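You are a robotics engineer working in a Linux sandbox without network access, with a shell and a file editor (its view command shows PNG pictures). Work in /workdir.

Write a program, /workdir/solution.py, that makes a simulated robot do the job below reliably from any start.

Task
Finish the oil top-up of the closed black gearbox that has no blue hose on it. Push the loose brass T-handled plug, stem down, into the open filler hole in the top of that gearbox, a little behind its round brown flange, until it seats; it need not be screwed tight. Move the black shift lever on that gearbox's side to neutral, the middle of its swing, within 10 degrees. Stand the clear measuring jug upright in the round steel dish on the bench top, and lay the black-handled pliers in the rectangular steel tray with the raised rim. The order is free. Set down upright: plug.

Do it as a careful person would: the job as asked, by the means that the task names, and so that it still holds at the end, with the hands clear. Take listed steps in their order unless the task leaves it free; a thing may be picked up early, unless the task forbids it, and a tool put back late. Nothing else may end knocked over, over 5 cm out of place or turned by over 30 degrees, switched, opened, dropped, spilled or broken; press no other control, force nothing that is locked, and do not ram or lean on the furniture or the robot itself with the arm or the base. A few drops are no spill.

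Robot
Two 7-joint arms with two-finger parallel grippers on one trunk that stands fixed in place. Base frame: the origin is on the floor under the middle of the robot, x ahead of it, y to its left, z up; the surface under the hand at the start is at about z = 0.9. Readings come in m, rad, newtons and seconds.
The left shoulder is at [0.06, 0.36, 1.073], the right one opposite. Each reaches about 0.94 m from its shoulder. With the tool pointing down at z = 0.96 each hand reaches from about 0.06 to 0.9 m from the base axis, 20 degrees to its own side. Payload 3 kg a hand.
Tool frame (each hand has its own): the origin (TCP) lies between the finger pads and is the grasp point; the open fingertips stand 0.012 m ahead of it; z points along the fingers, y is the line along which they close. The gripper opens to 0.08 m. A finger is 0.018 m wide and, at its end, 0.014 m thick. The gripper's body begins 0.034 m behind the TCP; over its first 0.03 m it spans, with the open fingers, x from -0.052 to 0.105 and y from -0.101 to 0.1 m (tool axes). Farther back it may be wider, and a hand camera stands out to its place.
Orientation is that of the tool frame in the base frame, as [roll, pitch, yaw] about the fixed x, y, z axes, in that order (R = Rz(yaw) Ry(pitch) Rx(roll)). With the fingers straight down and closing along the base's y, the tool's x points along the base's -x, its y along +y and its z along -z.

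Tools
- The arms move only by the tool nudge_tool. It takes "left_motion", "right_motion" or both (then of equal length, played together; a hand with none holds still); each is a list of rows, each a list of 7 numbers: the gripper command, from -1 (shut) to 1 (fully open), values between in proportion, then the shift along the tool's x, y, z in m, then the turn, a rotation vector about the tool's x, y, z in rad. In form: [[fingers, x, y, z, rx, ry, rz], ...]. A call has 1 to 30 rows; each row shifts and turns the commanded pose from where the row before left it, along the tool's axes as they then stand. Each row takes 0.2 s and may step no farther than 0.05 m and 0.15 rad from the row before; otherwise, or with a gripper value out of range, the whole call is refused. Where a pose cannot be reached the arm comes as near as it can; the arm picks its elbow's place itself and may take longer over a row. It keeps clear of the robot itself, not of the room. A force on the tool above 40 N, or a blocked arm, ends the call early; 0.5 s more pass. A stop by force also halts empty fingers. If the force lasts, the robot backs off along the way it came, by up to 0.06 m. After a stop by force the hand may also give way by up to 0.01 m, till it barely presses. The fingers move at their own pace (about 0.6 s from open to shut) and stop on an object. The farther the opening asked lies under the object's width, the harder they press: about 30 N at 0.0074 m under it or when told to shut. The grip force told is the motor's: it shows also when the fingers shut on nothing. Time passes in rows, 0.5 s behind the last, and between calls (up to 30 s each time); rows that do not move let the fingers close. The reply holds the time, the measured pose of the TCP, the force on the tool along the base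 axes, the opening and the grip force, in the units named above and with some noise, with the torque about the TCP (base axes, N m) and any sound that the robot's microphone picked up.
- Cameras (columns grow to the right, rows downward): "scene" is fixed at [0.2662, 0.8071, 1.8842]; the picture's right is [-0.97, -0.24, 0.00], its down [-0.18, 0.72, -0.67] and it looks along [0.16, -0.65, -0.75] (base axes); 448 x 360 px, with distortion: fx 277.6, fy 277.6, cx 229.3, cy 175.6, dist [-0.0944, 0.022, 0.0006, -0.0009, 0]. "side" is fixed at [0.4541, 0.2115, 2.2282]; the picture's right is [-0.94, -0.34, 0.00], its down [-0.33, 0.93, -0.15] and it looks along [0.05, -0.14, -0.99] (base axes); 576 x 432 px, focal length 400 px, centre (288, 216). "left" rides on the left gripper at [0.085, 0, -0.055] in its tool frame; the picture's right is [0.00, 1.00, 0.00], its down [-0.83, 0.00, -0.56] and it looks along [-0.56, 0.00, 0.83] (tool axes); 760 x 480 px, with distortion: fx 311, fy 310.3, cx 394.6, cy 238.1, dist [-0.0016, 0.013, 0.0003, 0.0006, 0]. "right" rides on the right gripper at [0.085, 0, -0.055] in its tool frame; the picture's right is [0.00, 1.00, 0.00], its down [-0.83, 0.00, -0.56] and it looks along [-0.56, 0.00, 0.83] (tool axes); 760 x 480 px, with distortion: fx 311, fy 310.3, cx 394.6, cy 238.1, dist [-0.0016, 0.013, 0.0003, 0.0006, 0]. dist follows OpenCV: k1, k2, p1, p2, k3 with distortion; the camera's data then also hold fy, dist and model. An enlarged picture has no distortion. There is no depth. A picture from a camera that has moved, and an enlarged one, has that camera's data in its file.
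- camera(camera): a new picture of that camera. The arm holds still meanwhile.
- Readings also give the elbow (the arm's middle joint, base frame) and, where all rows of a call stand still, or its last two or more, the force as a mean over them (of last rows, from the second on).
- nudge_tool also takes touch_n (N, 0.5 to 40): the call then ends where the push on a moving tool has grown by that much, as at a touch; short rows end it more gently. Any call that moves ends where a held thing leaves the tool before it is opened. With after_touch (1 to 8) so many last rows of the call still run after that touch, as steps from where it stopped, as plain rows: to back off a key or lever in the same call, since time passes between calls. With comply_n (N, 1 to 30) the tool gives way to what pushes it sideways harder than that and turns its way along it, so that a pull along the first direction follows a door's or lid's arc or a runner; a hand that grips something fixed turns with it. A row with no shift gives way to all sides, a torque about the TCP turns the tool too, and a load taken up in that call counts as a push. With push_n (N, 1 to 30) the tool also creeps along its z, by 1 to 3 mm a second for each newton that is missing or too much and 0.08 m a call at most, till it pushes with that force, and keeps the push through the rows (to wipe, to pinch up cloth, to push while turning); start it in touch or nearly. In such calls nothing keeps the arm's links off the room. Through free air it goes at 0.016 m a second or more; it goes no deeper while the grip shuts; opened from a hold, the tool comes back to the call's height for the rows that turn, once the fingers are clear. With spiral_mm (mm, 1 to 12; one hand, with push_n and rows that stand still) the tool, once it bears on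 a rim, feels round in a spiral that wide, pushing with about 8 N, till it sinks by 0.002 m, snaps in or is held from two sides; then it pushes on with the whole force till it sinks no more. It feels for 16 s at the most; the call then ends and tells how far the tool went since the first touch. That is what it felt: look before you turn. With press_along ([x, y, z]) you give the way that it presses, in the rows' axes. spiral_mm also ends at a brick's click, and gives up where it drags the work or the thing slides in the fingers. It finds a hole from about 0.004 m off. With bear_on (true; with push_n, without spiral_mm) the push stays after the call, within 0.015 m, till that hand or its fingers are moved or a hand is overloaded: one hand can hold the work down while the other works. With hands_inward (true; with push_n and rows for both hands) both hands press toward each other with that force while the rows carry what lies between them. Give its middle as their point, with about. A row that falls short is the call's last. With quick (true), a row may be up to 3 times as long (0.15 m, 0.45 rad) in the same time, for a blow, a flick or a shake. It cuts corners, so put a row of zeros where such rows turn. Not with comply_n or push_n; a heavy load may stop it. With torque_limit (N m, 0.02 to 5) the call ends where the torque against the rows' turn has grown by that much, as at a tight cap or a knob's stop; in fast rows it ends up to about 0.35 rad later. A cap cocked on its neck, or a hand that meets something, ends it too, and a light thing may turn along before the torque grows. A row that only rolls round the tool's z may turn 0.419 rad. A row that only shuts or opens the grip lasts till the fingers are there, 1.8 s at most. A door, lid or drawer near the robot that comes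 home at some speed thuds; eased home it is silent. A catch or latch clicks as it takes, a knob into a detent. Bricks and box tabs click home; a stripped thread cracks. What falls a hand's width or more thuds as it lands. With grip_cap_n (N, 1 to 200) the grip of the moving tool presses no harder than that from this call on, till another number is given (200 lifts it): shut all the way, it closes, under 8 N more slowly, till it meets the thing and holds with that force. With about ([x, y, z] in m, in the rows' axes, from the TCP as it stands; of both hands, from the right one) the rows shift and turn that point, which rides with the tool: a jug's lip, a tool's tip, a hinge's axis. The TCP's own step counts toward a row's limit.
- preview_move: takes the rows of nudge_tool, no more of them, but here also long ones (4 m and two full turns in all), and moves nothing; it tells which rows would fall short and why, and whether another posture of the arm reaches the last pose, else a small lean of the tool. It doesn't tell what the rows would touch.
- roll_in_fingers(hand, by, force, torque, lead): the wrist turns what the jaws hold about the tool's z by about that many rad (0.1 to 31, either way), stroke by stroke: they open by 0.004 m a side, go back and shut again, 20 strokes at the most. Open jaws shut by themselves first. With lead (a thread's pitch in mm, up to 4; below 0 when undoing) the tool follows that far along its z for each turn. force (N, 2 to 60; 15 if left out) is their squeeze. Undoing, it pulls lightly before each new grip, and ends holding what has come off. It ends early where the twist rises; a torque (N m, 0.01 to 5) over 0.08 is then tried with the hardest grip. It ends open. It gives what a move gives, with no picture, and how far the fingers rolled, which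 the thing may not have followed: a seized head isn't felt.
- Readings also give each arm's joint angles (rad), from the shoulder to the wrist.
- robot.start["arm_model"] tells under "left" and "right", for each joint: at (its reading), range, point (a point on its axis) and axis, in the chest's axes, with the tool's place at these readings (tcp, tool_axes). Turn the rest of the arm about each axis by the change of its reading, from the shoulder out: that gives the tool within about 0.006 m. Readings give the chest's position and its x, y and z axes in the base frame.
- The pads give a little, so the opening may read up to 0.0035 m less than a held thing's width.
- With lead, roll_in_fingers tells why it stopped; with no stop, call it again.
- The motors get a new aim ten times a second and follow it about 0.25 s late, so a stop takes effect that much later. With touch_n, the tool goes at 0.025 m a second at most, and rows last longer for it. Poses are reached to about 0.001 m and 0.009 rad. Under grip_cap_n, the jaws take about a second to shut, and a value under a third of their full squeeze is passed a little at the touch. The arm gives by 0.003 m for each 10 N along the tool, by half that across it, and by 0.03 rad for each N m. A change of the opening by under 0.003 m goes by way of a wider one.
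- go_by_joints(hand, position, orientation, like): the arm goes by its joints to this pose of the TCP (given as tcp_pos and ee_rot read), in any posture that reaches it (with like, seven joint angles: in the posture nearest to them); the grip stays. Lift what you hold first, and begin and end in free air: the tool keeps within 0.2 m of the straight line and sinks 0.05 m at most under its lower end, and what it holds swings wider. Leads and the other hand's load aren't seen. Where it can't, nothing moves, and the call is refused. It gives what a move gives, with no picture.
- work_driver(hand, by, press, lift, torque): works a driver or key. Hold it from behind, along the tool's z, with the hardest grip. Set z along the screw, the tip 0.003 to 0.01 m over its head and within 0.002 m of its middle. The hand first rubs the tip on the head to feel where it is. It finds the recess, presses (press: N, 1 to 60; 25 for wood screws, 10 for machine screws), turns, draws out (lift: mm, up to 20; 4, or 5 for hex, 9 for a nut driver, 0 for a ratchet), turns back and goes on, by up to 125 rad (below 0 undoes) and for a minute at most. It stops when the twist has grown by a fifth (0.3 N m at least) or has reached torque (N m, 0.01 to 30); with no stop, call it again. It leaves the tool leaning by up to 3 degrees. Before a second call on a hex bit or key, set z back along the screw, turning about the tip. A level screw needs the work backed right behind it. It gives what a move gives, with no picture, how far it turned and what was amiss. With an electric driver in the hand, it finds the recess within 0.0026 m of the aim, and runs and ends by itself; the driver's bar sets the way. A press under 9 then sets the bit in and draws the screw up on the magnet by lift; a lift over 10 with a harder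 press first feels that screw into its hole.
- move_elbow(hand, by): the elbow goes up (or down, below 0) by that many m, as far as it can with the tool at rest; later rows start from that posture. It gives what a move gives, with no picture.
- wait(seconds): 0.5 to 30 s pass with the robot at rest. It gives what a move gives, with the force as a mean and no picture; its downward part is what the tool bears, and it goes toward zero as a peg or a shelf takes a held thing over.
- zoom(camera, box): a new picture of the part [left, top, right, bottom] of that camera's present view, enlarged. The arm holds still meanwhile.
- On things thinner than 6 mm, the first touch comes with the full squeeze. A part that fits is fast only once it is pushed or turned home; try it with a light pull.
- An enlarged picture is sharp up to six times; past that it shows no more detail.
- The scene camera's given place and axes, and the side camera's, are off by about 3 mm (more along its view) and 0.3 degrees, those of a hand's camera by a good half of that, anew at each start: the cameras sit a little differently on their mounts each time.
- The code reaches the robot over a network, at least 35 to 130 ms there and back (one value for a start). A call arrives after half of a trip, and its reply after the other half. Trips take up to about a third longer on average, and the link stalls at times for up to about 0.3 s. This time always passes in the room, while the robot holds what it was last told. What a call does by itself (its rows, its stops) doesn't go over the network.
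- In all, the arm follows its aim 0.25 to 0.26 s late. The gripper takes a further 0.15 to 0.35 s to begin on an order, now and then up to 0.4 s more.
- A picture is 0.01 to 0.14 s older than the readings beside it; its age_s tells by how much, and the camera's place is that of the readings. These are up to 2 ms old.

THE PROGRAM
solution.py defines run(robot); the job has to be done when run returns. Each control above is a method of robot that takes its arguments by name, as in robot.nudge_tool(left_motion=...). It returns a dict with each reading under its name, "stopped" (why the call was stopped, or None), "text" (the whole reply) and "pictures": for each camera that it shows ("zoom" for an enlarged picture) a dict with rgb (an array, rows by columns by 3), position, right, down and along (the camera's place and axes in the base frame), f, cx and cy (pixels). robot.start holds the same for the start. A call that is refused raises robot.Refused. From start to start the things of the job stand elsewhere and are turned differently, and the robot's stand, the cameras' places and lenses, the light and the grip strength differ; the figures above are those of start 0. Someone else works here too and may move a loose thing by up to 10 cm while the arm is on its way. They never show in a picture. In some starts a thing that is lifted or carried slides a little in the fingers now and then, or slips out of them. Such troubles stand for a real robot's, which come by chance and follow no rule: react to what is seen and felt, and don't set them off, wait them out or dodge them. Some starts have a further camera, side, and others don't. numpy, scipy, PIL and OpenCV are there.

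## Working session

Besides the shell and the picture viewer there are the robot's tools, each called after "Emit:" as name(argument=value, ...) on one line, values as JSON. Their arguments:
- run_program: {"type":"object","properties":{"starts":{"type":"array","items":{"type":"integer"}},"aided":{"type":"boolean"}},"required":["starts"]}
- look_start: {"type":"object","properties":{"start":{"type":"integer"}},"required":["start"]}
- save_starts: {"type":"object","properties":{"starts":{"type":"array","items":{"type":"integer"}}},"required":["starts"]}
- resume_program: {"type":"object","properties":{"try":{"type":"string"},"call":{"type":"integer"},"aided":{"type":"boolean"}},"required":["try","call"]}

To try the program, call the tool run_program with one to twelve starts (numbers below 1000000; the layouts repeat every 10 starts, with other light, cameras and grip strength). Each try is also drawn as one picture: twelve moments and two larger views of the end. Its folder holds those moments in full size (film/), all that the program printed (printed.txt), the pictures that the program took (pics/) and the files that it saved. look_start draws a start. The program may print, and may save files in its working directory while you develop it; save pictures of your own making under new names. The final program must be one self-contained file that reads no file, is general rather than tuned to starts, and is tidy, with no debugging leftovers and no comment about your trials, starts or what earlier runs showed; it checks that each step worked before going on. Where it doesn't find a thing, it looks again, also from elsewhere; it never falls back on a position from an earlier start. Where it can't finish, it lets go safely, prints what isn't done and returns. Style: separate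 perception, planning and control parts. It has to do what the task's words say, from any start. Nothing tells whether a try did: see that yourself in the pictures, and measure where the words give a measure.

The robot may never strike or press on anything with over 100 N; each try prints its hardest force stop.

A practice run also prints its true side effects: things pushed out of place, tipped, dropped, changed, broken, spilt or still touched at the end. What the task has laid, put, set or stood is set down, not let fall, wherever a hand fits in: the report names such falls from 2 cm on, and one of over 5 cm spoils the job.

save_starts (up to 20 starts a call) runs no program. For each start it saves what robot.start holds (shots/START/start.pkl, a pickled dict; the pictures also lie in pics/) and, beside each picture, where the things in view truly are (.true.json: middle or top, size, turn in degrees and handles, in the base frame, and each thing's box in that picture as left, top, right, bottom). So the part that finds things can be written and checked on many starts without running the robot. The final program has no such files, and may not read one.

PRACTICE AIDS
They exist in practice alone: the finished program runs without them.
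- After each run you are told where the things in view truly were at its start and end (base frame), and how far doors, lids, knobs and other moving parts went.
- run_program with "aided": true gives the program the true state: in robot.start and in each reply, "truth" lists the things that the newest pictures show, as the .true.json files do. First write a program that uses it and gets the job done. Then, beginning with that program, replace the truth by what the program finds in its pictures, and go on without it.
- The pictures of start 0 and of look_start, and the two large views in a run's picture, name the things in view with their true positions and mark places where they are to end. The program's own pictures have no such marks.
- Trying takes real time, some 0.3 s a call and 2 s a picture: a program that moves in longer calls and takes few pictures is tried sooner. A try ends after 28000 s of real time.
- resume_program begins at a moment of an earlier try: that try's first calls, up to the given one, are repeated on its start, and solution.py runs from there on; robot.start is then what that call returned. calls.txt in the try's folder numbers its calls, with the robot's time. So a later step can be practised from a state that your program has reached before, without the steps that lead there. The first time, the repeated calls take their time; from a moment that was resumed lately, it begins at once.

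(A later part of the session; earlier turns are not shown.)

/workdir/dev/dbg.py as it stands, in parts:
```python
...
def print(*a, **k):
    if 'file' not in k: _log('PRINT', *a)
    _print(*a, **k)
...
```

View /workdir/runs/038_start126/film.png

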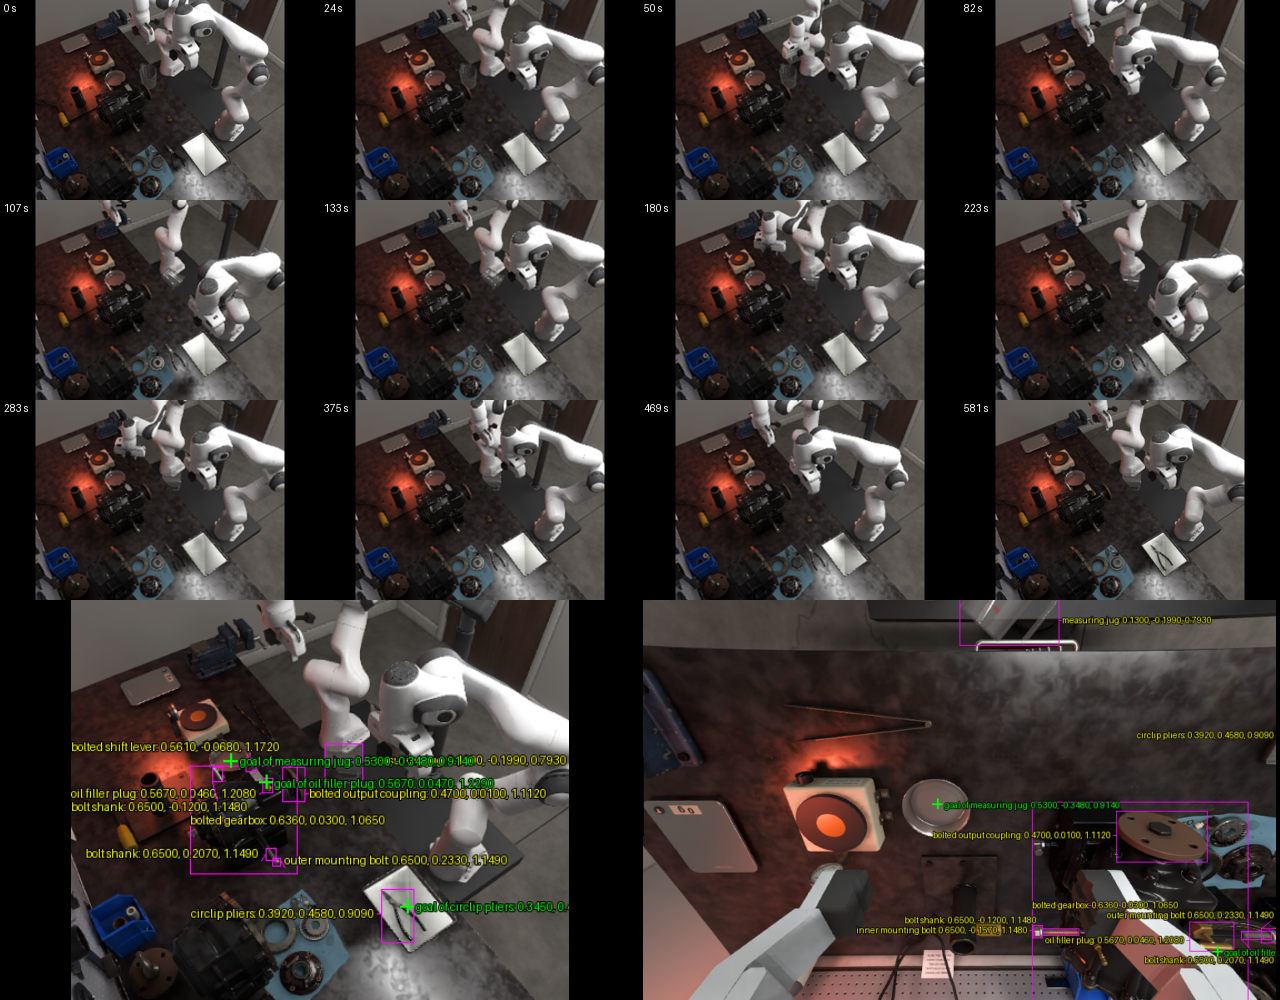

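```bash
cd /workdir; for b in $(ls runs | cut -c1-3 | sort -u); do n=$(ls -d runs/${b}_* | wc -l); f=$(ls -d runs/${b}_* | head -1); forced=$(grep -c "forced drops\|# dev" $f/solution.py); s=$(grep -l "left the tool\|slipped" runs/${b}_*/printed.txt 2>/dev/null | while read p; do echo -n "$(dirname $p | sed 's/.*start//'):$(grep 'left the tool\|slipped' $p | sed 's/:.*row \([0-9]*\).*/@\1/; s/:.*slipped.*/@lift/' | tr '\n' ',') "; done); [ $b -ge 012 ] && echo "$b n=$n dev=$forced $s" | cut -c1-230; done; python - <<'EOF'
import json,numpy as np
for n in ('041_right','043_right','047_right'):
    c=json.load(open(f'/workdir/runs/038_start126/pics/{n}.json')); print(n,c['position'])
EOF
```

```text
012 n=1 dev=0 
013 n=1 dev=0 
014 n=3 dev=0 
015 n=8 dev=0 28:plug@14, 
016 n=1 dev=0 
017 n=4 dev=1 30:plug@lift,plug@lift,plug@lift,plug@lift, 32:plug@lift, 34:plug@lift,plug@lift,plug@1,plug@lift,plug@lift, 38:plug@lift, 
018 n=6 dev=0 
019 n=1 dev=0 
020 n=6 dev=0 34:pliers@8, 42:pliers@5,plug@11, 
021 n=5 dev=1 50:jug@lift,pliers@lift,plug@lift,plug@lift, 51:jug@lift,pliers@lift,plug@lift,plug@lift,plug@5, 52:jug@lift,pliers@lift,plug@lift,plug@7,plug@lift,plug@5, 53:jug@lift,pliers@lift,plug@lift,plug@lift, 55:pliers@lift,
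022 n=10 dev=0 61:plug@6, 64:plug@8, 67:pliers@11,pliers@8, 
023 n=10 dev=0 75:plug@9,plug@6, 76:jug@3,plug@8, 78:pliers@7,plug@12, 
024 n=10 dev=0 109:pliers@lift,pliers@3,plug@9, 
025 n=1 dev=1 
026 n=1 dev=1 
027 n=1 dev=1 
028 n=1 dev=1 
029 n=1 dev=1 
030 n=10 dev=0 111:pliers@13, 115:jug@lift, 116:plug@lift, 118:plug@10,plug@10, 119:plug@13, 
031 n=1 dev=1 
032 n=1 dev=1 
033 n=3 dev=1 0:pliers@4,pliers@3, 3:pliers@3, 
034 n=3 dev=1 5:setup the pliers slipped out of the fingers,pliers@8,pliers@8,pliers@8, 
035 n=3 dev=1 1:setup the pliers slipped out of the fingers, 5:setup the pliers slipped out of the fingers,pliers@8, 
036 n=2 dev=1 
037 n=4 dev=1 1:pliers@5, 9:setup the pliers slipped out of the fingers, 
038 n=10 dev=0 120:plug@lift, 125:plug@12,plug@8, 126:jug@8, 
041_right [0.2709, -0.2801, 1.1891]
043_right [0.2778, -0.2827, 1.1235]
047_right [0.2832, -0.2823, 1.0771]
```

```bash
cd /workdir; ls; cmp solution.py dev/final_038.py && echo same; wc -l solution.py src/*.py; cat build.sh; ls runs 2>/dev/null | tail -5
```

```text
__pycache__
build.sh
dev
pics
runs
shots
solution.py
src
src_015
src_022
src_024
src_030
src_038
start0
t1.py
t2.py
v
same
  1469 solution.py
    86 src/p0.py
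   125 src/p1.py
   389 src/p2.py
   327 src/p3.py
   542 src/p4.py
  2938 total
#!/bin/bash
cd /workdir; cat src/p0.py src/p1.py src/p2.py src/p3.py src/p4.py > solution.py
if [ "$1" != final ]; then cat dev/dbg.py "$@" >> solution.py; fi
python -c "import solution" && (python -m pyflakes solution.py 2>/dev/null; true)
038_start125
038_start126
038_start127
038_start128
038_start129
```

```bash
cd /workdir; sed -n 1,520p solution.py
```

```text
"""Finish a gearbox oil top-up: seat the filler plug, shift the lever to neutral,
stand the measuring jug in the dish and lay the pliers in the tray.

The file has four parts: shapes of the things, perception, planning and control.
Lengths are in metres and angles in radians. A pose is a 4 x 4 matrix in the base frame.
"""
import math
from collections import namedtuple
from contextlib import suppress
from functools import cached_property, partial

import cv2
import numpy as np
from scipy import fft
from scipy.optimize import linprog
from scipy.spatial.transform import Rotation

UP = np.array([0.0, 0.0, 1.0])
BENCH = 0.9
BENCH_MIDDLE, BENCH_REACH = np.array([0.47, 0.0]), (0.36, 0.7)
THINGS = ["gearbox", "dish", "tray", "jug", "pliers", "plug"]
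DESTINATIONS = {"plug": "gearbox", "jug": "dish", "pliers": "tray"}


# ---------------------------------------------------------------- poses

def make_pose(place, axes=None):
    pose = np.eye(4)
    pose[:3, 3] = place
    if axes is not None:
        pose[:3, :3] = axes
    return pose


def turn(vector):
    return Rotation.from_rotvec(vector).as_matrix()


def standing(x, y, yaw, z=BENCH):
    return make_pose([x, y, z], turn(UP * yaw))


def shifted(pose, shift):
    return make_pose(pose[:3, 3] + shift, pose[:3, :3])


def raised(pose, height):
    return shifted(pose, UP * height)


def backed(tool, distance):
    """The tool drawn back along its fingers."""
    return shifted(tool, -distance * tool[:3, 2])


def carry(pose, points):
    """Points given in a pose's own frame, in the frame that the pose is given in."""
    return np.asarray(points, float) @ pose[:3, :3].T + pose[:3, 3]


def inverse(pose):
    return make_pose(-pose[:3, :3].T @ pose[:3, 3], pose[:3, :3].T)


def yaw_of(pose):
    return math.atan2(pose[1, 0], pose[0, 0])


def tilt_of(pose):
    return math.acos(np.clip(pose[2, 2], -1, 1))


def wrap(angle, period=2 * math.pi):
    return (angle + period / 2) % period - period / 2


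def gap(a, b):
    """Distance and angle between two poses."""
    angle = Rotation.from_matrix(a[:3, :3].T @ b[:3, :3]).magnitude()
    return float(np.linalg.norm(a[:3, 3] - b[:3, 3])), float(angle)


def tool_down(place, yaw=0.0, lean=0.0):
    """Fingers down. At yaw 0 the camera is on the robot's side; a lean makes it look more steeply."""
    return make_pose(place, turn(UP * yaw) @ np.diag([-1.0, 1.0, -1.0]) @ turn([0, lean, 0]))


# ---------------------------------------------------------------- shapes of the things
# Each shape has its origin on the bench under the thing, with z up.

def path(corners, z=None, spacing=0.003):
    """An edge as rows of point and direction, along a line of corners."""
    corners = np.asarray(corners, float)
    if z is not None:
        corners = np.column_stack([corners, np.full(len(corners), z)])
    run = np.append(0, np.cumsum(np.linalg.norm(np.diff(corners, axis=0), axis=1)))
    count = max(2, round(run[-1] / spacing))
    marks = (np.arange(count) + 0.5) * run[-1] / count
    before, points, after = (np.column_stack([np.interp(marks + side, run, c) for c in corners.T])
                             for side in (-spacing / 4, 0, spacing / 4))
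    return np.hstack([points, (after - before) / np.linalg.norm(after - before, axis=1)[:, None]])


def arc(radius, start=0.0, end=2 * math.pi, middle=(0, 0)):
    angles = np.linspace(start, end, 73)
    return np.column_stack([np.cos(angles), np.sin(angles)]) * radius + middle


def rounded_box(length, width, radius):
    signs = [(1, 1), (-1, 1), (-1, -1), (1, -1)]
    corners = [arc(radius, k * math.pi / 2, (k + 1) * math.pi / 2,
                   (sx * (length / 2 - radius), sy * (width / 2 - radius))) for k, (sx, sy) in enumerate(signs)]
    return np.vstack(corners + [corners[0][:1]])


def prism(corners, bottom, top):
    return np.vstack([np.insert(corners, 2, z, axis=1) for z in (bottom, top)])


def beside(line, offset):
    along = np.gradient(line, axis=0)
    return line + offset * along[:, ::-1] * [-1, 1] / np.linalg.norm(along, axis=1)[:, None]


# The gearbox: origin under the filler hole, x away from the flange.
RING_TOP, HOLE_FLOOR = 0.294, 0.289
FLANGE_MIDDLE, FLANGE_RADIUS = np.array([-0.1, -0.0365, 0.212]), 0.058
FILLER_EDGES = np.vstack([path(arc(radius), RING_TOP, 0.0015) for radius in (0.0167, 0.0092)])
NAME_PLATE = [(-0.013, -0.095), (-0.013, -0.041), (-0.004, -0.041), (0.002, -0.046), (0.011, -0.05),
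              (0.011, -0.095), (-0.013, -0.095)]
FLANGE_EDGE = path(np.insert(arc(FLANGE_RADIUS), 0, 0, axis=1) + FLANGE_MIDDLE, spacing=0.005)
GEARBOX_EDGES = np.vstack([path(NAME_PLATE, 0.287), FILLER_EDGES[::3], FLANGE_EDGE])

# The lever: origin on its shaft at the plate's outer face, z along the lever, turning about y.
LEVER_SHAFT = np.array([-0.006, -0.1205, 0.266])
LEVER_EDGES = np.vstack([
    path([(-0.0082, 0, -0.002), (-0.0082, 0, 0.0335), (0.0082, 0, 0.0335), (0.0082, 0, -0.002)], spacing=0.002),
    path(np.insert(arc(0.0041, middle=(0, 0.028)), 1, -0.0123, axis=1), spacing=0.001),
    path(np.insert(arc(0.0066)[::12, ::-1], 1, -0.007, axis=1), spacing=0.001),
    *(path([(side, 0, 0.028), (side, -0.0123, 0.028)], spacing=0.001) for side in (-0.0041, 0.0041))])

# The plug: origin under the stem, x along the T-bar. Its parts are convex.
BAR_HEIGHT, BAR_END, BAR_RADIUS = 0.0333, 0.0218, 0.0037
PLUG_MIDDLE = np.array([0, 0, 0.017])
PLUG_PARTS = [
    prism(arc(0.0078)[:-1:3], 0.0004, 0.0075),
    prism(arc(0.0132)[:-1:12], 0.0075, 0.0155),
    prism(arc(0.0038)[:-1:6], 0.0155, BAR_HEIGHT),
    np.vstack([np.roll(prism(arc(BAR_RADIUS * math.cos(a))[:-1:6], -end, end), 1, axis=1)
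               for a in (0, 0.5, 1.0, 1.5) for end in [BAR_END - BAR_RADIUS * (1 - math.sin(a))]]) + UP * BAR_HEIGHT]
# It rests on its stem, on its side with the bar level, or on its side and one end of the bar.
PLUG_RESTS = [shifted(rest, -UP * carry(rest, np.vstack(PLUG_PARTS))[:, 2].min())
              for tilt, roll in ((0, 0), (113, 0), (73, 60), (73, -60))
              for rest in [make_pose(0, turn([math.radians(tilt), 0, 0]) @ turn(UP * math.radians(roll)))]]

# The jug: x towards the handle.
JUG_HEIGHT, JUG_RIM = 0.145, 0.0598
JUG_SPOUT = np.array([(-0.07, 0.007), (-0.072, 0), (-0.07, -0.007)])
JUG_EDGES = np.vstack([
    path(np.vstack([JUG_SPOUT[1:], arc(JUG_RIM, -2.4, 2.4), JUG_SPOUT[:2]]), JUG_HEIGHT),
    path(arc(0.0495), 0.002, 0.005), path(arc(0.0405), 0.001, 0.015),
    *(path([(0.06, side), (0.092, side)], 0.13, 0.002) for side in (-0.0107, 0.0107))])

DISH_RIM, DISH_FLOOR = 0.041, 0.014
DISH_EDGES = np.vstack([path(arc(0.074), DISH_RIM), path(arc(0.0625), DISH_FLOOR, 0.008)])

# The tray: x along its length.
TRAY_RIM, TRAY_OUTSIDE, TRAY_FLOOR = 0.018, (0.24, 0.18), (0.22, 0.16)
TRAY_EDGES = np.vstack([path(rounded_box(*TRAY_OUTSIDE, 0.012), TRAY_RIM, 0.004),
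                        path(rounded_box(*TRAY_FLOOR, 0.008), 0.002, 0.012)])

# The pliers: x from the jaws to the handles' ends. The crosswise strokes beyond the ends count
# against things whose arms run on.
PLIERS_HANDLES = np.array([
    [(-0.027, 0.0101), (0.0, 0.02), (0.02, 0.0251), (0.04, 0.0278), (0.06, 0.0278), (0.078, 0.0258)],
    [(-0.025, -0.0072), (0.0, -0.0161), (0.02, -0.0225), (0.04, -0.0265), (0.06, -0.027), (0.079, -0.0246)]])
PLIERS_HEAD = [[(-0.0625, 0.0064), (-0.091, -0.001)], [(-0.0617, -0.012), (-0.092, -0.0115)],
               [(-0.043, 0.0057), (-0.028, 0.013)], [(-0.043, -0.0058), (-0.026, -0.0094)]]
PLIERS_OUTLINE = np.vstack([
    *(path(beside(handle, side), 0.006) for handle in PLIERS_HANDLES for side in (-0.0046, 0.0046)),
    *(path(line, 0.003, 0.002) for line in PLIERS_HEAD), path(arc(0.009, middle=(-0.05, -0.0007)), 0.007, 0.0015)])
PLIERS_EDGES = np.vstack([PLIERS_OUTLINE, *(path(handle[-1] + [(x, -0.008), (x, 0.008)], 0.006, 0.004)
                                            for handle in PLIERS_HANDLES for x in np.arange(0.008, 0.025, 0.004))])

# Edges; the point to look at and the radius round it; how far either way its yaw is searched (the
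# gearbox has its filler behind its flange); the least score at which it counts as seen.
Shape = namedtuple("Shape", "edges middle radius yaw_range least_score")
SHAPES = {
    "gearbox": Shape(GEARBOX_EDGES, (-0.04, -0.04, 0.26), 0.1, math.pi / 2, 0.45),
    "filler": Shape(FILLER_EDGES, (0, 0, RING_TOP), 0.02, 0, 0.4),
    "lever": Shape(LEVER_EDGES, (0, 0, 0.015), 0.035, 0, 0.5),
    "plug": Shape(None, PLUG_MIDDLE, 0.03, math.pi, 0.68),
    "jug": Shape(JUG_EDGES, (0, 0, 0.1), 0.11, math.pi, 0.55),
    "dish": Shape(DISH_EDGES, (0, 0, 0.03), 0.08, 0, 0.65),
    "tray": Shape(TRAY_EDGES, (0, 0, 0.01), 0.15, math.pi / 2, 0.65),
    "pliers": Shape(PLIERS_EDGES, (-0.01, 0, 0.007), 0.1, math.pi, 0.52),
}

# Boxes (lowest and highest corner) that hold each thing, to keep clear of.
BOXES = {
    "gearbox": [((-0.118, -0.095, 0.154), (-0.08, 0.022, 0.27)), ((-0.08, -0.11, 0.1), (0.22, 0.05, 0.29)),
                ((0.025, -0.135, 0.1), (0.22, 0.075, 0.33)), ((-0.055, -0.115, 0), (0.14, 0.04, 0.1)),
                ((-0.02, -0.175, 0), (0.04, -0.11, 0.09)), ((0.07, -0.215, 0.236), (0.096, 0.195, 0.26))],
    "jug": [((-0.065, -0.055, 0), (0.055, 0.055, JUG_HEIGHT)), ((0.055, -0.01, 0.025), (0.103, 0.01, 0.138))],
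    "dish": [((-0.07, -0.07, 0), (0.07, 0.07, DISH_RIM))],
    "tray": [((-0.12, -0.09, 0), (0.12, -0.082, TRAY_RIM)), ((-0.12, 0.082, 0), (0.12, 0.09, TRAY_RIM)),
             ((-0.12, -0.09, 0), (-0.112, 0.09, TRAY_RIM)), ((0.112, -0.09, 0), (0.12, 0.09, TRAY_RIM))],
    "plug": [((-BAR_END, -0.012, 0), (BAR_END, 0.012, 0.037))],
    "pliers": [((-0.1, -0.032, 0), (0.08, 0.032, 0.012))],
}


# ---------------------------------------------------------------- perception

Fit = namedtuple("Fit", "pose score")
# How far off a hand camera's given place may be.
CAMERA_ERROR = 0.002


class View:
    """A hand camera's picture without distortion, and the part of it that the fingers leave free."""

    def __init__(self, picture, tool, opening):
        self.f, self.middle = float(picture["f"]), np.array([picture["cx"], picture["cy"]], float)
        self.eye = np.asarray(picture["position"], float)
        self.axes = np.array([picture["right"], picture["down"], picture["along"]], float)
        self.rgb = np.ascontiguousarray(picture["rgb"])
        self.free = np.ones(self.rgb.shape[:2], np.float32)
        if picture.get("dist") is not None:
            given, square = (np.array([[self.f, 0, self.middle[0]], [0, fy, self.middle[1]], [0, 0, 1]])
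                             for fy in (picture.get("fy", self.f), self.f))
            table = cv2.initUndistortRectifyMap(given, np.asarray(picture["dist"], float), None, square,
                                                self.rgb.shape[1::-1], cv2.CV_32FC1)
            self.rgb = cv2.remap(self.rgb, *table, cv2.INTER_LINEAR, borderMode=cv2.BORDER_REPLICATE)
            self.free = cv2.remap(self.free, *table, cv2.INTER_NEAREST)
        self.free = cv2.erode(self.free, np.ones((9, 9)), borderValue=0)
        for side in (-1, 1):
            finger = [(x, side * (opening / 2 + y), z) for x in (-0.009, 0.009)
                      for y, z in ((0, 0.01), (0.015, 0.01), (0.03, -0.035), (0, -0.035))]
            paint_hull(self.free, self.project(carry(tool, finger)), 0)
        self.fields = {}

    def depth(self, points):
        return (points - self.eye) @ self.axes[2]

    def project(self, points):
        local = (points - self.eye) @ self.axes.T
        return self.middle + self.f * local[..., :2] / np.maximum(local[..., 2:], 1e-3)

    def on_level(self, pixel, height):
        """Where a pixel's ray meets a level plane, or None."""
        ray = np.append((pixel - self.middle) / self.f, 1) @ self.axes
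        if ray[2] < -0.1 and height < self.eye[2]:
            return self.eye + ray * (height - self.eye[2]) / ray[2]
        return None

    def edge_field(self, blur):
        level = int(np.clip(round(2 * math.log2(blur)), 0, 8))
        if level not in self.fields:
            self.fields[level] = edge_directions(self.rgb, 2 ** (level / 2), self.free)
        return self.fields[level]

    def from_above(self, grid, height):
        """The edge field of a level plane as if seen from straight above, and its free part."""
        pixels = self.project(np.dstack([grid, np.full(grid.shape[:2], height)]))
        free = sample(self.free, pixels)
        field = edge_directions(sample(self.rgb, pixels, cv2.BORDER_REPLICATE), 1.2, free)
        return field[..., 0] + 1j * field[..., 1], free

    @cached_property
    def brass(self):
        """Per pixel, from 0 to 1, how much its colour is that of brass."""
        red, green, blue = np.moveaxis(cv2.GaussianBlur(self.rgb.astype(np.float32), (0, 0), 0.7), 2, 0)
        yellow = (green - blue) / (green + blue + 20)
        reddish = (red - green) / (red + green + 20)
        return np.clip((yellow - 0.35 * np.maximum(reddish, 0.05) - 0.075) / 0.09, 0, 1)


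def sample(image, pixels, border=cv2.BORDER_CONSTANT):
    return cv2.remap(image, np.ascontiguousarray(pixels, np.float32), None, cv2.INTER_LINEAR, borderMode=border)


def paint_hull(image, pixels, value):
    cv2.fillConvexPoly(image, cv2.convexHull(np.clip(pixels * 16, -1e6, 1e6).astype(np.int32)), value, shift=4)


def edge_directions(rgb, blur, free):
    """Per pixel, the doubled direction across the edge there; its length says how clear the edge is."""
    smooth = cv2.GaussianBlur(np.log(rgb.astype(np.float32) + 10), (0, 0), blur)
    gx, gy = (cv2.Sobel(smooth, cv2.CV_32F, *order) * (blur / 8) for order in ((1, 0), (0, 1)))
    field = np.dstack([(gx * gx - gy * gy).mean(axis=2), (2 * gx * gy).mean(axis=2)])
    strength = np.hypot(field[..., 0], field[..., 1])
    around = cv2.GaussianBlur(strength, (0, 0), 2 * blur) + 0.012 ** 2
    return field * (free / (around + strength / 3))[..., None]


def carry_all(poses, points):
    return points @ poses[:, :3, :3].transpose(0, 2, 1) + poses[:, None, :3, 3]


def edge_score(views, edges, poses, grain):
    """How well the edges lie on those in the views, for each of many poses."""
    points = carry_all(poses, edges[:, :3])
    onward = carry_all(poses, edges[:, :3] + 1e-4 * edges[:, 3:])
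    total, seen = np.zeros(len(poses)), np.zeros(len(poses))
    for view in views:
        pixels = view.project(points)
        dx, dy = np.moveaxis(view.project(onward) - pixels, -1, 0)
        field = sample(view.edge_field(grain * view.f / max(view.depth(points[0]).mean(), 0.05)), pixels)
        match = field[..., 0] * (dy * dy - dx * dx) - field[..., 1] * 2 * dx * dy
        total += (match / (dx * dx + dy * dy + 1e-12)).mean(axis=1)
        seen += sample(view.free, pixels).mean(axis=1)
    return total / np.maximum(seen, 0.35 + 0.25 * len(views))


class BrassPatch:
    """The brass patches of a view that come near one place, to compare with the plug's silhouette."""

    def __init__(self, view, place, radius=0.042, side=160):
        self.view = view
        self.scale = side * max(view.depth(place), 0.05) / (2 * radius * view.f)
        self.corner = view.project(place) - side / 2 / self.scale
        pixels = np.dstack(np.meshgrid(np.arange(side), np.arange(side))) / self.scale + self.corner
        brass = cv2.morphologyEx(sample(view.brass, pixels), cv2.MORPH_CLOSE, np.ones((3, 3)))
        _, labels = cv2.connectedComponents((brass > 0.1).astype(np.uint8))
        central = slice(side * 3 // 10, side * 7 // 10)
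        self.brass = brass * np.isin(labels, labels[central, central])
        self.free = np.maximum(sample(view.free, pixels), self.brass)
        self.amount = float(self.brass.sum())

    def overlap(self, poses):
        """Shared area over joint area, for each of many poses of the plug."""
        scores = []
        for parts in zip(*((self.view.project(carry_all(poses, part)) - self.corner) * self.scale
                           for part in PLUG_PARTS)):
            drawn = np.zeros(self.brass.shape, np.uint8)
            for part in parts:
                paint_hull(drawn, part, 1)
            inside = drawn.view(bool)
            shared = self.brass[inside].sum()
            scores.append(shared / (self.free[inside].sum() + self.amount - shared + 1))
        return np.array(scores)


def middle_of(name, pose):
    return carry(pose, SHAPES[name].middle)


def matcher(name, views, near):
    """A function that scores many poses of a thing near the given one, at a coarser or finer grain."""
    if name != "plug":
        return lambda poses, grain=0.001: edge_score(views, SHAPES[name].edges, poses, grain)
    patches = [BrassPatch(view, middle_of(name, near)) for view in views]
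    return lambda poses, grain=None: sum(patch.overlap(poses) for patch in patches) / len(patches)


def varied(pose, frame, steps):
    """The pose after each of the steps: three shifts and three turns, in the given frame."""
    steps = np.asarray(steps, float)
    moves = np.tile(np.eye(4), (len(steps), 1, 1))
    moves[:, :3, 3], moves[:, :3, :3] = steps[:, :3], turn(steps[:, 3:])
    return frame @ moves @ inverse(frame) @ pose


def fit(name, views, pose, spread, frame=None, grains=(0.002, 0.001)):
    """The best pose near the given one, by sampling ever more narrowly round the best samples."""
    score = matcher(name, views, pose)
    frame = make_pose(middle_of(name, pose)) if frame is None else frame
    chance = np.random.default_rng(0)
    for stage, grain in enumerate(grains):
        mean, cover = np.zeros(6), np.diag(np.square(np.multiply(spread, 0.4 ** stage)))
        for _ in range(5):
            steps = chance.multivariate_normal(mean, cover, 80, method="eigh")
            steps[0] = mean
            best = steps[np.argsort(-score(varied(pose, frame, steps), grain))[:10]]
            cover = 0.25 * cover + 0.75 * (best - mean).T @ (best - mean) / len(best)
            mean = best.mean(axis=0)
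        pose = varied(pose, frame, [mean])[0]
    return Fit(pose, float(score(pose[None], grains[-1])[0]))


def best_of(fits):
    return max(fits, key=lambda found: found.score)


def along_sight(name, view, pose, height):
    """The pose moved along the view's line of sight, so far that it is higher by that much."""
    sight = view.eye - middle_of(name, pose)
    return shifted(pose, sight * height / sight[2])


def fit_level(name, views, pose, known_height=True):
    """Fit a thing that keeps its tilt. By the camera's error it may look a little nearer or farther than it is."""
    swing = 0.06 if SHAPES[name].yaw_range else 0
    fits = [fit(name, views, pose, [0.002, 0.002, rise, 0, 0, swing]) for rise in (0, CAMERA_ERROR)]
    if not known_height:
        return fits[1]
    found = best_of(found for found in fits if abs(found.pose[2, 3] - pose[2, 3]) < 3 * CAMERA_ERROR)
    return Fit(along_sight(name, views[-1], found.pose, pose[2, 3] - found.pose[2, 3]), found.score)


def fit_resting(name, views, pose, known_height=True):
    """Fit a thing that rests as the pose has it, unless it clearly lies or leans on something else."""
    fits = [fit_level(name, views, pose, known_height)]
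    level = fits[0].pose
    for height in (0, 0.01, 0.02) if name in DESTINATIONS else ():
        free = fit(name, views, along_sight(name, views[-1], level, height), [0.004] * 3 + [0.1] * 3,
                   grains=(0.004, 0.002, 0.001))
        distance, angle = gap(free.pose, level)
        sunk = middle_of(name, level)[2] - middle_of(name, free.pose)[2] > 2 * CAMERA_ERROR
        too_steep = name != "plug" and tilt_of(free.pose) > 0.45
        if (distance > 0.008 or angle > 0.06) and not sunk and not too_steep:
            fits.append(Fit(free.pose, free.score - 0.1))
    return best_of(fits)


def pliers_rest(pose, tray, balance):
    """How the pliers come to rest at this place, in the tray, on its rim or beside it, with their weight at balance."""
    level = standing(*pose[:2, 3], yaw_of(pose))
    points = carry(inverse(tray) @ level, PLIERS_OUTLINE[:, :3])[:, :2]
    inward = (np.divide(TRAY_OUTSIDE, 2) - np.abs(points)).min(axis=1)
    ground = np.interp(inward, (0, 0.001, 0.005, 0.01), (0, TRAY_RIM, TRAY_RIM, 0.003))
    plane = np.insert(PLIERS_OUTLINE[:, :2], 2, 1, axis=1)
    along, across, height = linprog([balance, 0, 1], -plane, -ground, bounds=[(-0.3, 0.3), (-0.5, 0.5), (0, 1)]).x
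    return level @ make_pose(UP * height, turn([across, -along, 0]))


def fit_by_tray(views, pose, tray, balance):
    """Fit the pliers, giving them the height and tilt that the tray gives them where they are."""
    for _ in range(2):
        rest = pliers_rest(pose, tray, balance)
        place = along_sight("pliers", views[-1], pose, rest[2, 3] - pose[2, 3])[:3, 3]
        pose, score = fit_level("pliers", views, make_pose(place, rest[:3, :3]))
    return Fit(pose, score)


def edge_places(name, views, middle, reach, floor, count=5, cell=0.002):
    """Likely standing poses of a thing within an area, by correlation of its level edges."""
    shape = SHAPES[name]
    level = shape.edges[np.abs(shape.edges[:, 5]) < 1e-6]
    radius = np.linalg.norm(level[:, :2], axis=1).max()
    sizes = [fft.next_fast_len(int(2 * (r + radius) / cell) + 8) for r in reach]
    grid = np.dstack(np.meshgrid(*(m + (np.arange(n) - n // 2) * cell for m, n in zip(middle, sizes))))
    layers = []
    for z in np.unique(level[:, 2].round(4)):
        fields, free = zip(*(view.from_above(grid, floor + z) for view in views))
        spectrum = fft.fft2((sum(fields) / np.maximum(sum(free), 1)).astype(np.complex64))
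        layers.append((level[np.abs(level[:, 2] - z) < 1e-4], spectrum))
    best, best_yaw = np.full(grid.shape[:2], -np.inf), np.zeros(grid.shape[:2])
    for yaw in np.arange(-shape.yaw_range, shape.yaw_range + 1e-6, 2.5 * cell / radius):
        product = 0
        for edges, spectrum in layers:
            points, along = ((edges[:, k] + 1j * edges[:, k + 1]) * np.exp(1j * yaw) for k in (0, 3))
            stencil = np.zeros(spectrum.shape, np.complex64)
            np.add.at(stencil, tuple(np.rint(part / cell).astype(int) for part in (points.imag, points.real)),
                      -along ** 2)
            product = product + spectrum * fft.fft2(stencil).conj()
        scores = fft.ifft2(product).real
        best_yaw[scores > best] = yaw
        best = np.maximum(best, scores)
    best[(np.abs(grid - middle) > reach).any(axis=2)] = -np.inf
    places = []
    for _ in range(count):
        index = np.unravel_index(np.argmax(best), best.shape)
        places.append(standing(*grid[index], best_yaw[index], floor))
        best[np.linalg.norm(grid - grid[index], axis=2) < radius / 4] = -np.inf
    return places


def brass_places(views, middle, reach, floor):
    """Likely resting poses of the plug within an area, at brass patches of its size."""
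    places, spots = [], []
    for view in views:
        _, _, stats, centres = cv2.connectedComponentsWithStats((view.brass > 0.6).astype(np.uint8))
        for area, centre in zip(stats[1:, cv2.CC_STAT_AREA], centres[1:]):
            spot = view.on_level(centre, floor + 0.014)
            if spot is None or (np.abs(spot[:2] - middle) > reach).any():
                continue
            if not 2.5e-4 < area * (view.depth(spot) / view.f) ** 2 < 1.8e-3:
                continue
            if any(np.linalg.norm(spot - other) < 0.02 for other in spots):
                continue
            spots.append(spot)
            for rest in PLUG_RESTS:
                poses = np.array([standing(0, 0, yaw, floor) @ rest for yaw in np.arange(24) * math.pi / 12])
                for pose in poses:
                    height = middle_of("plug", pose)[2]
                    pose[:3, 3] += view.on_level(centre, height) - middle_of("plug", pose)
                places.append(poses[np.argmax(matcher("plug", [view], poses[0])(poses))])
    return places


def floor_under(world, place):
    """The height of the surface on which a thing at this place would rest."""
    if "gearbox" in world:
        x, y, _ = carry(inverse(world["gearbox"]), place)
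        if -0.05 < x < 0.22 and -0.11 < y < 0.05:
            return BENCH + HOLE_FLOOR
    if "dish" in world and np.linalg.norm(place[:2] - world["dish"][:2, 3]) < 0.045:
        return BENCH + DISH_FLOOR
    return BENCH


def resting_fits(name, views, world, pose, floor):
    """The fits near a pose that was found on the level of this floor, as far as the thing can rest there."""
    if name == "pliers" and "tray" in world and way_gone(name, pose, world["tray"]) < 0.25:
        return [best_of(fit_by_tray(views, pose, world["tray"], balance) for balance in (-0.04, 0.0))]
    below = floor_under(world, middle_of(name, pose)) if name in ("plug", "jug") else BENCH
    return [fit_level(name, views, pose)] if abs(below - floor) < 1e-6 else []


def is_like(pose, other):
    distance, angle = gap(pose, other)
    return distance < 0.005 and angle < 0.1


def sightings(name, views, world, middle, reach):
    """Different fits of a thing within an area, on each surface that it may rest on, the best first."""
    floors = {"plug": (0, DISH_FLOOR, HOLE_FLOOR), "jug": (0, DISH_FLOOR), "pliers": (0, TRAY_RIM)}.get(name, (0,))
    fits = []
```

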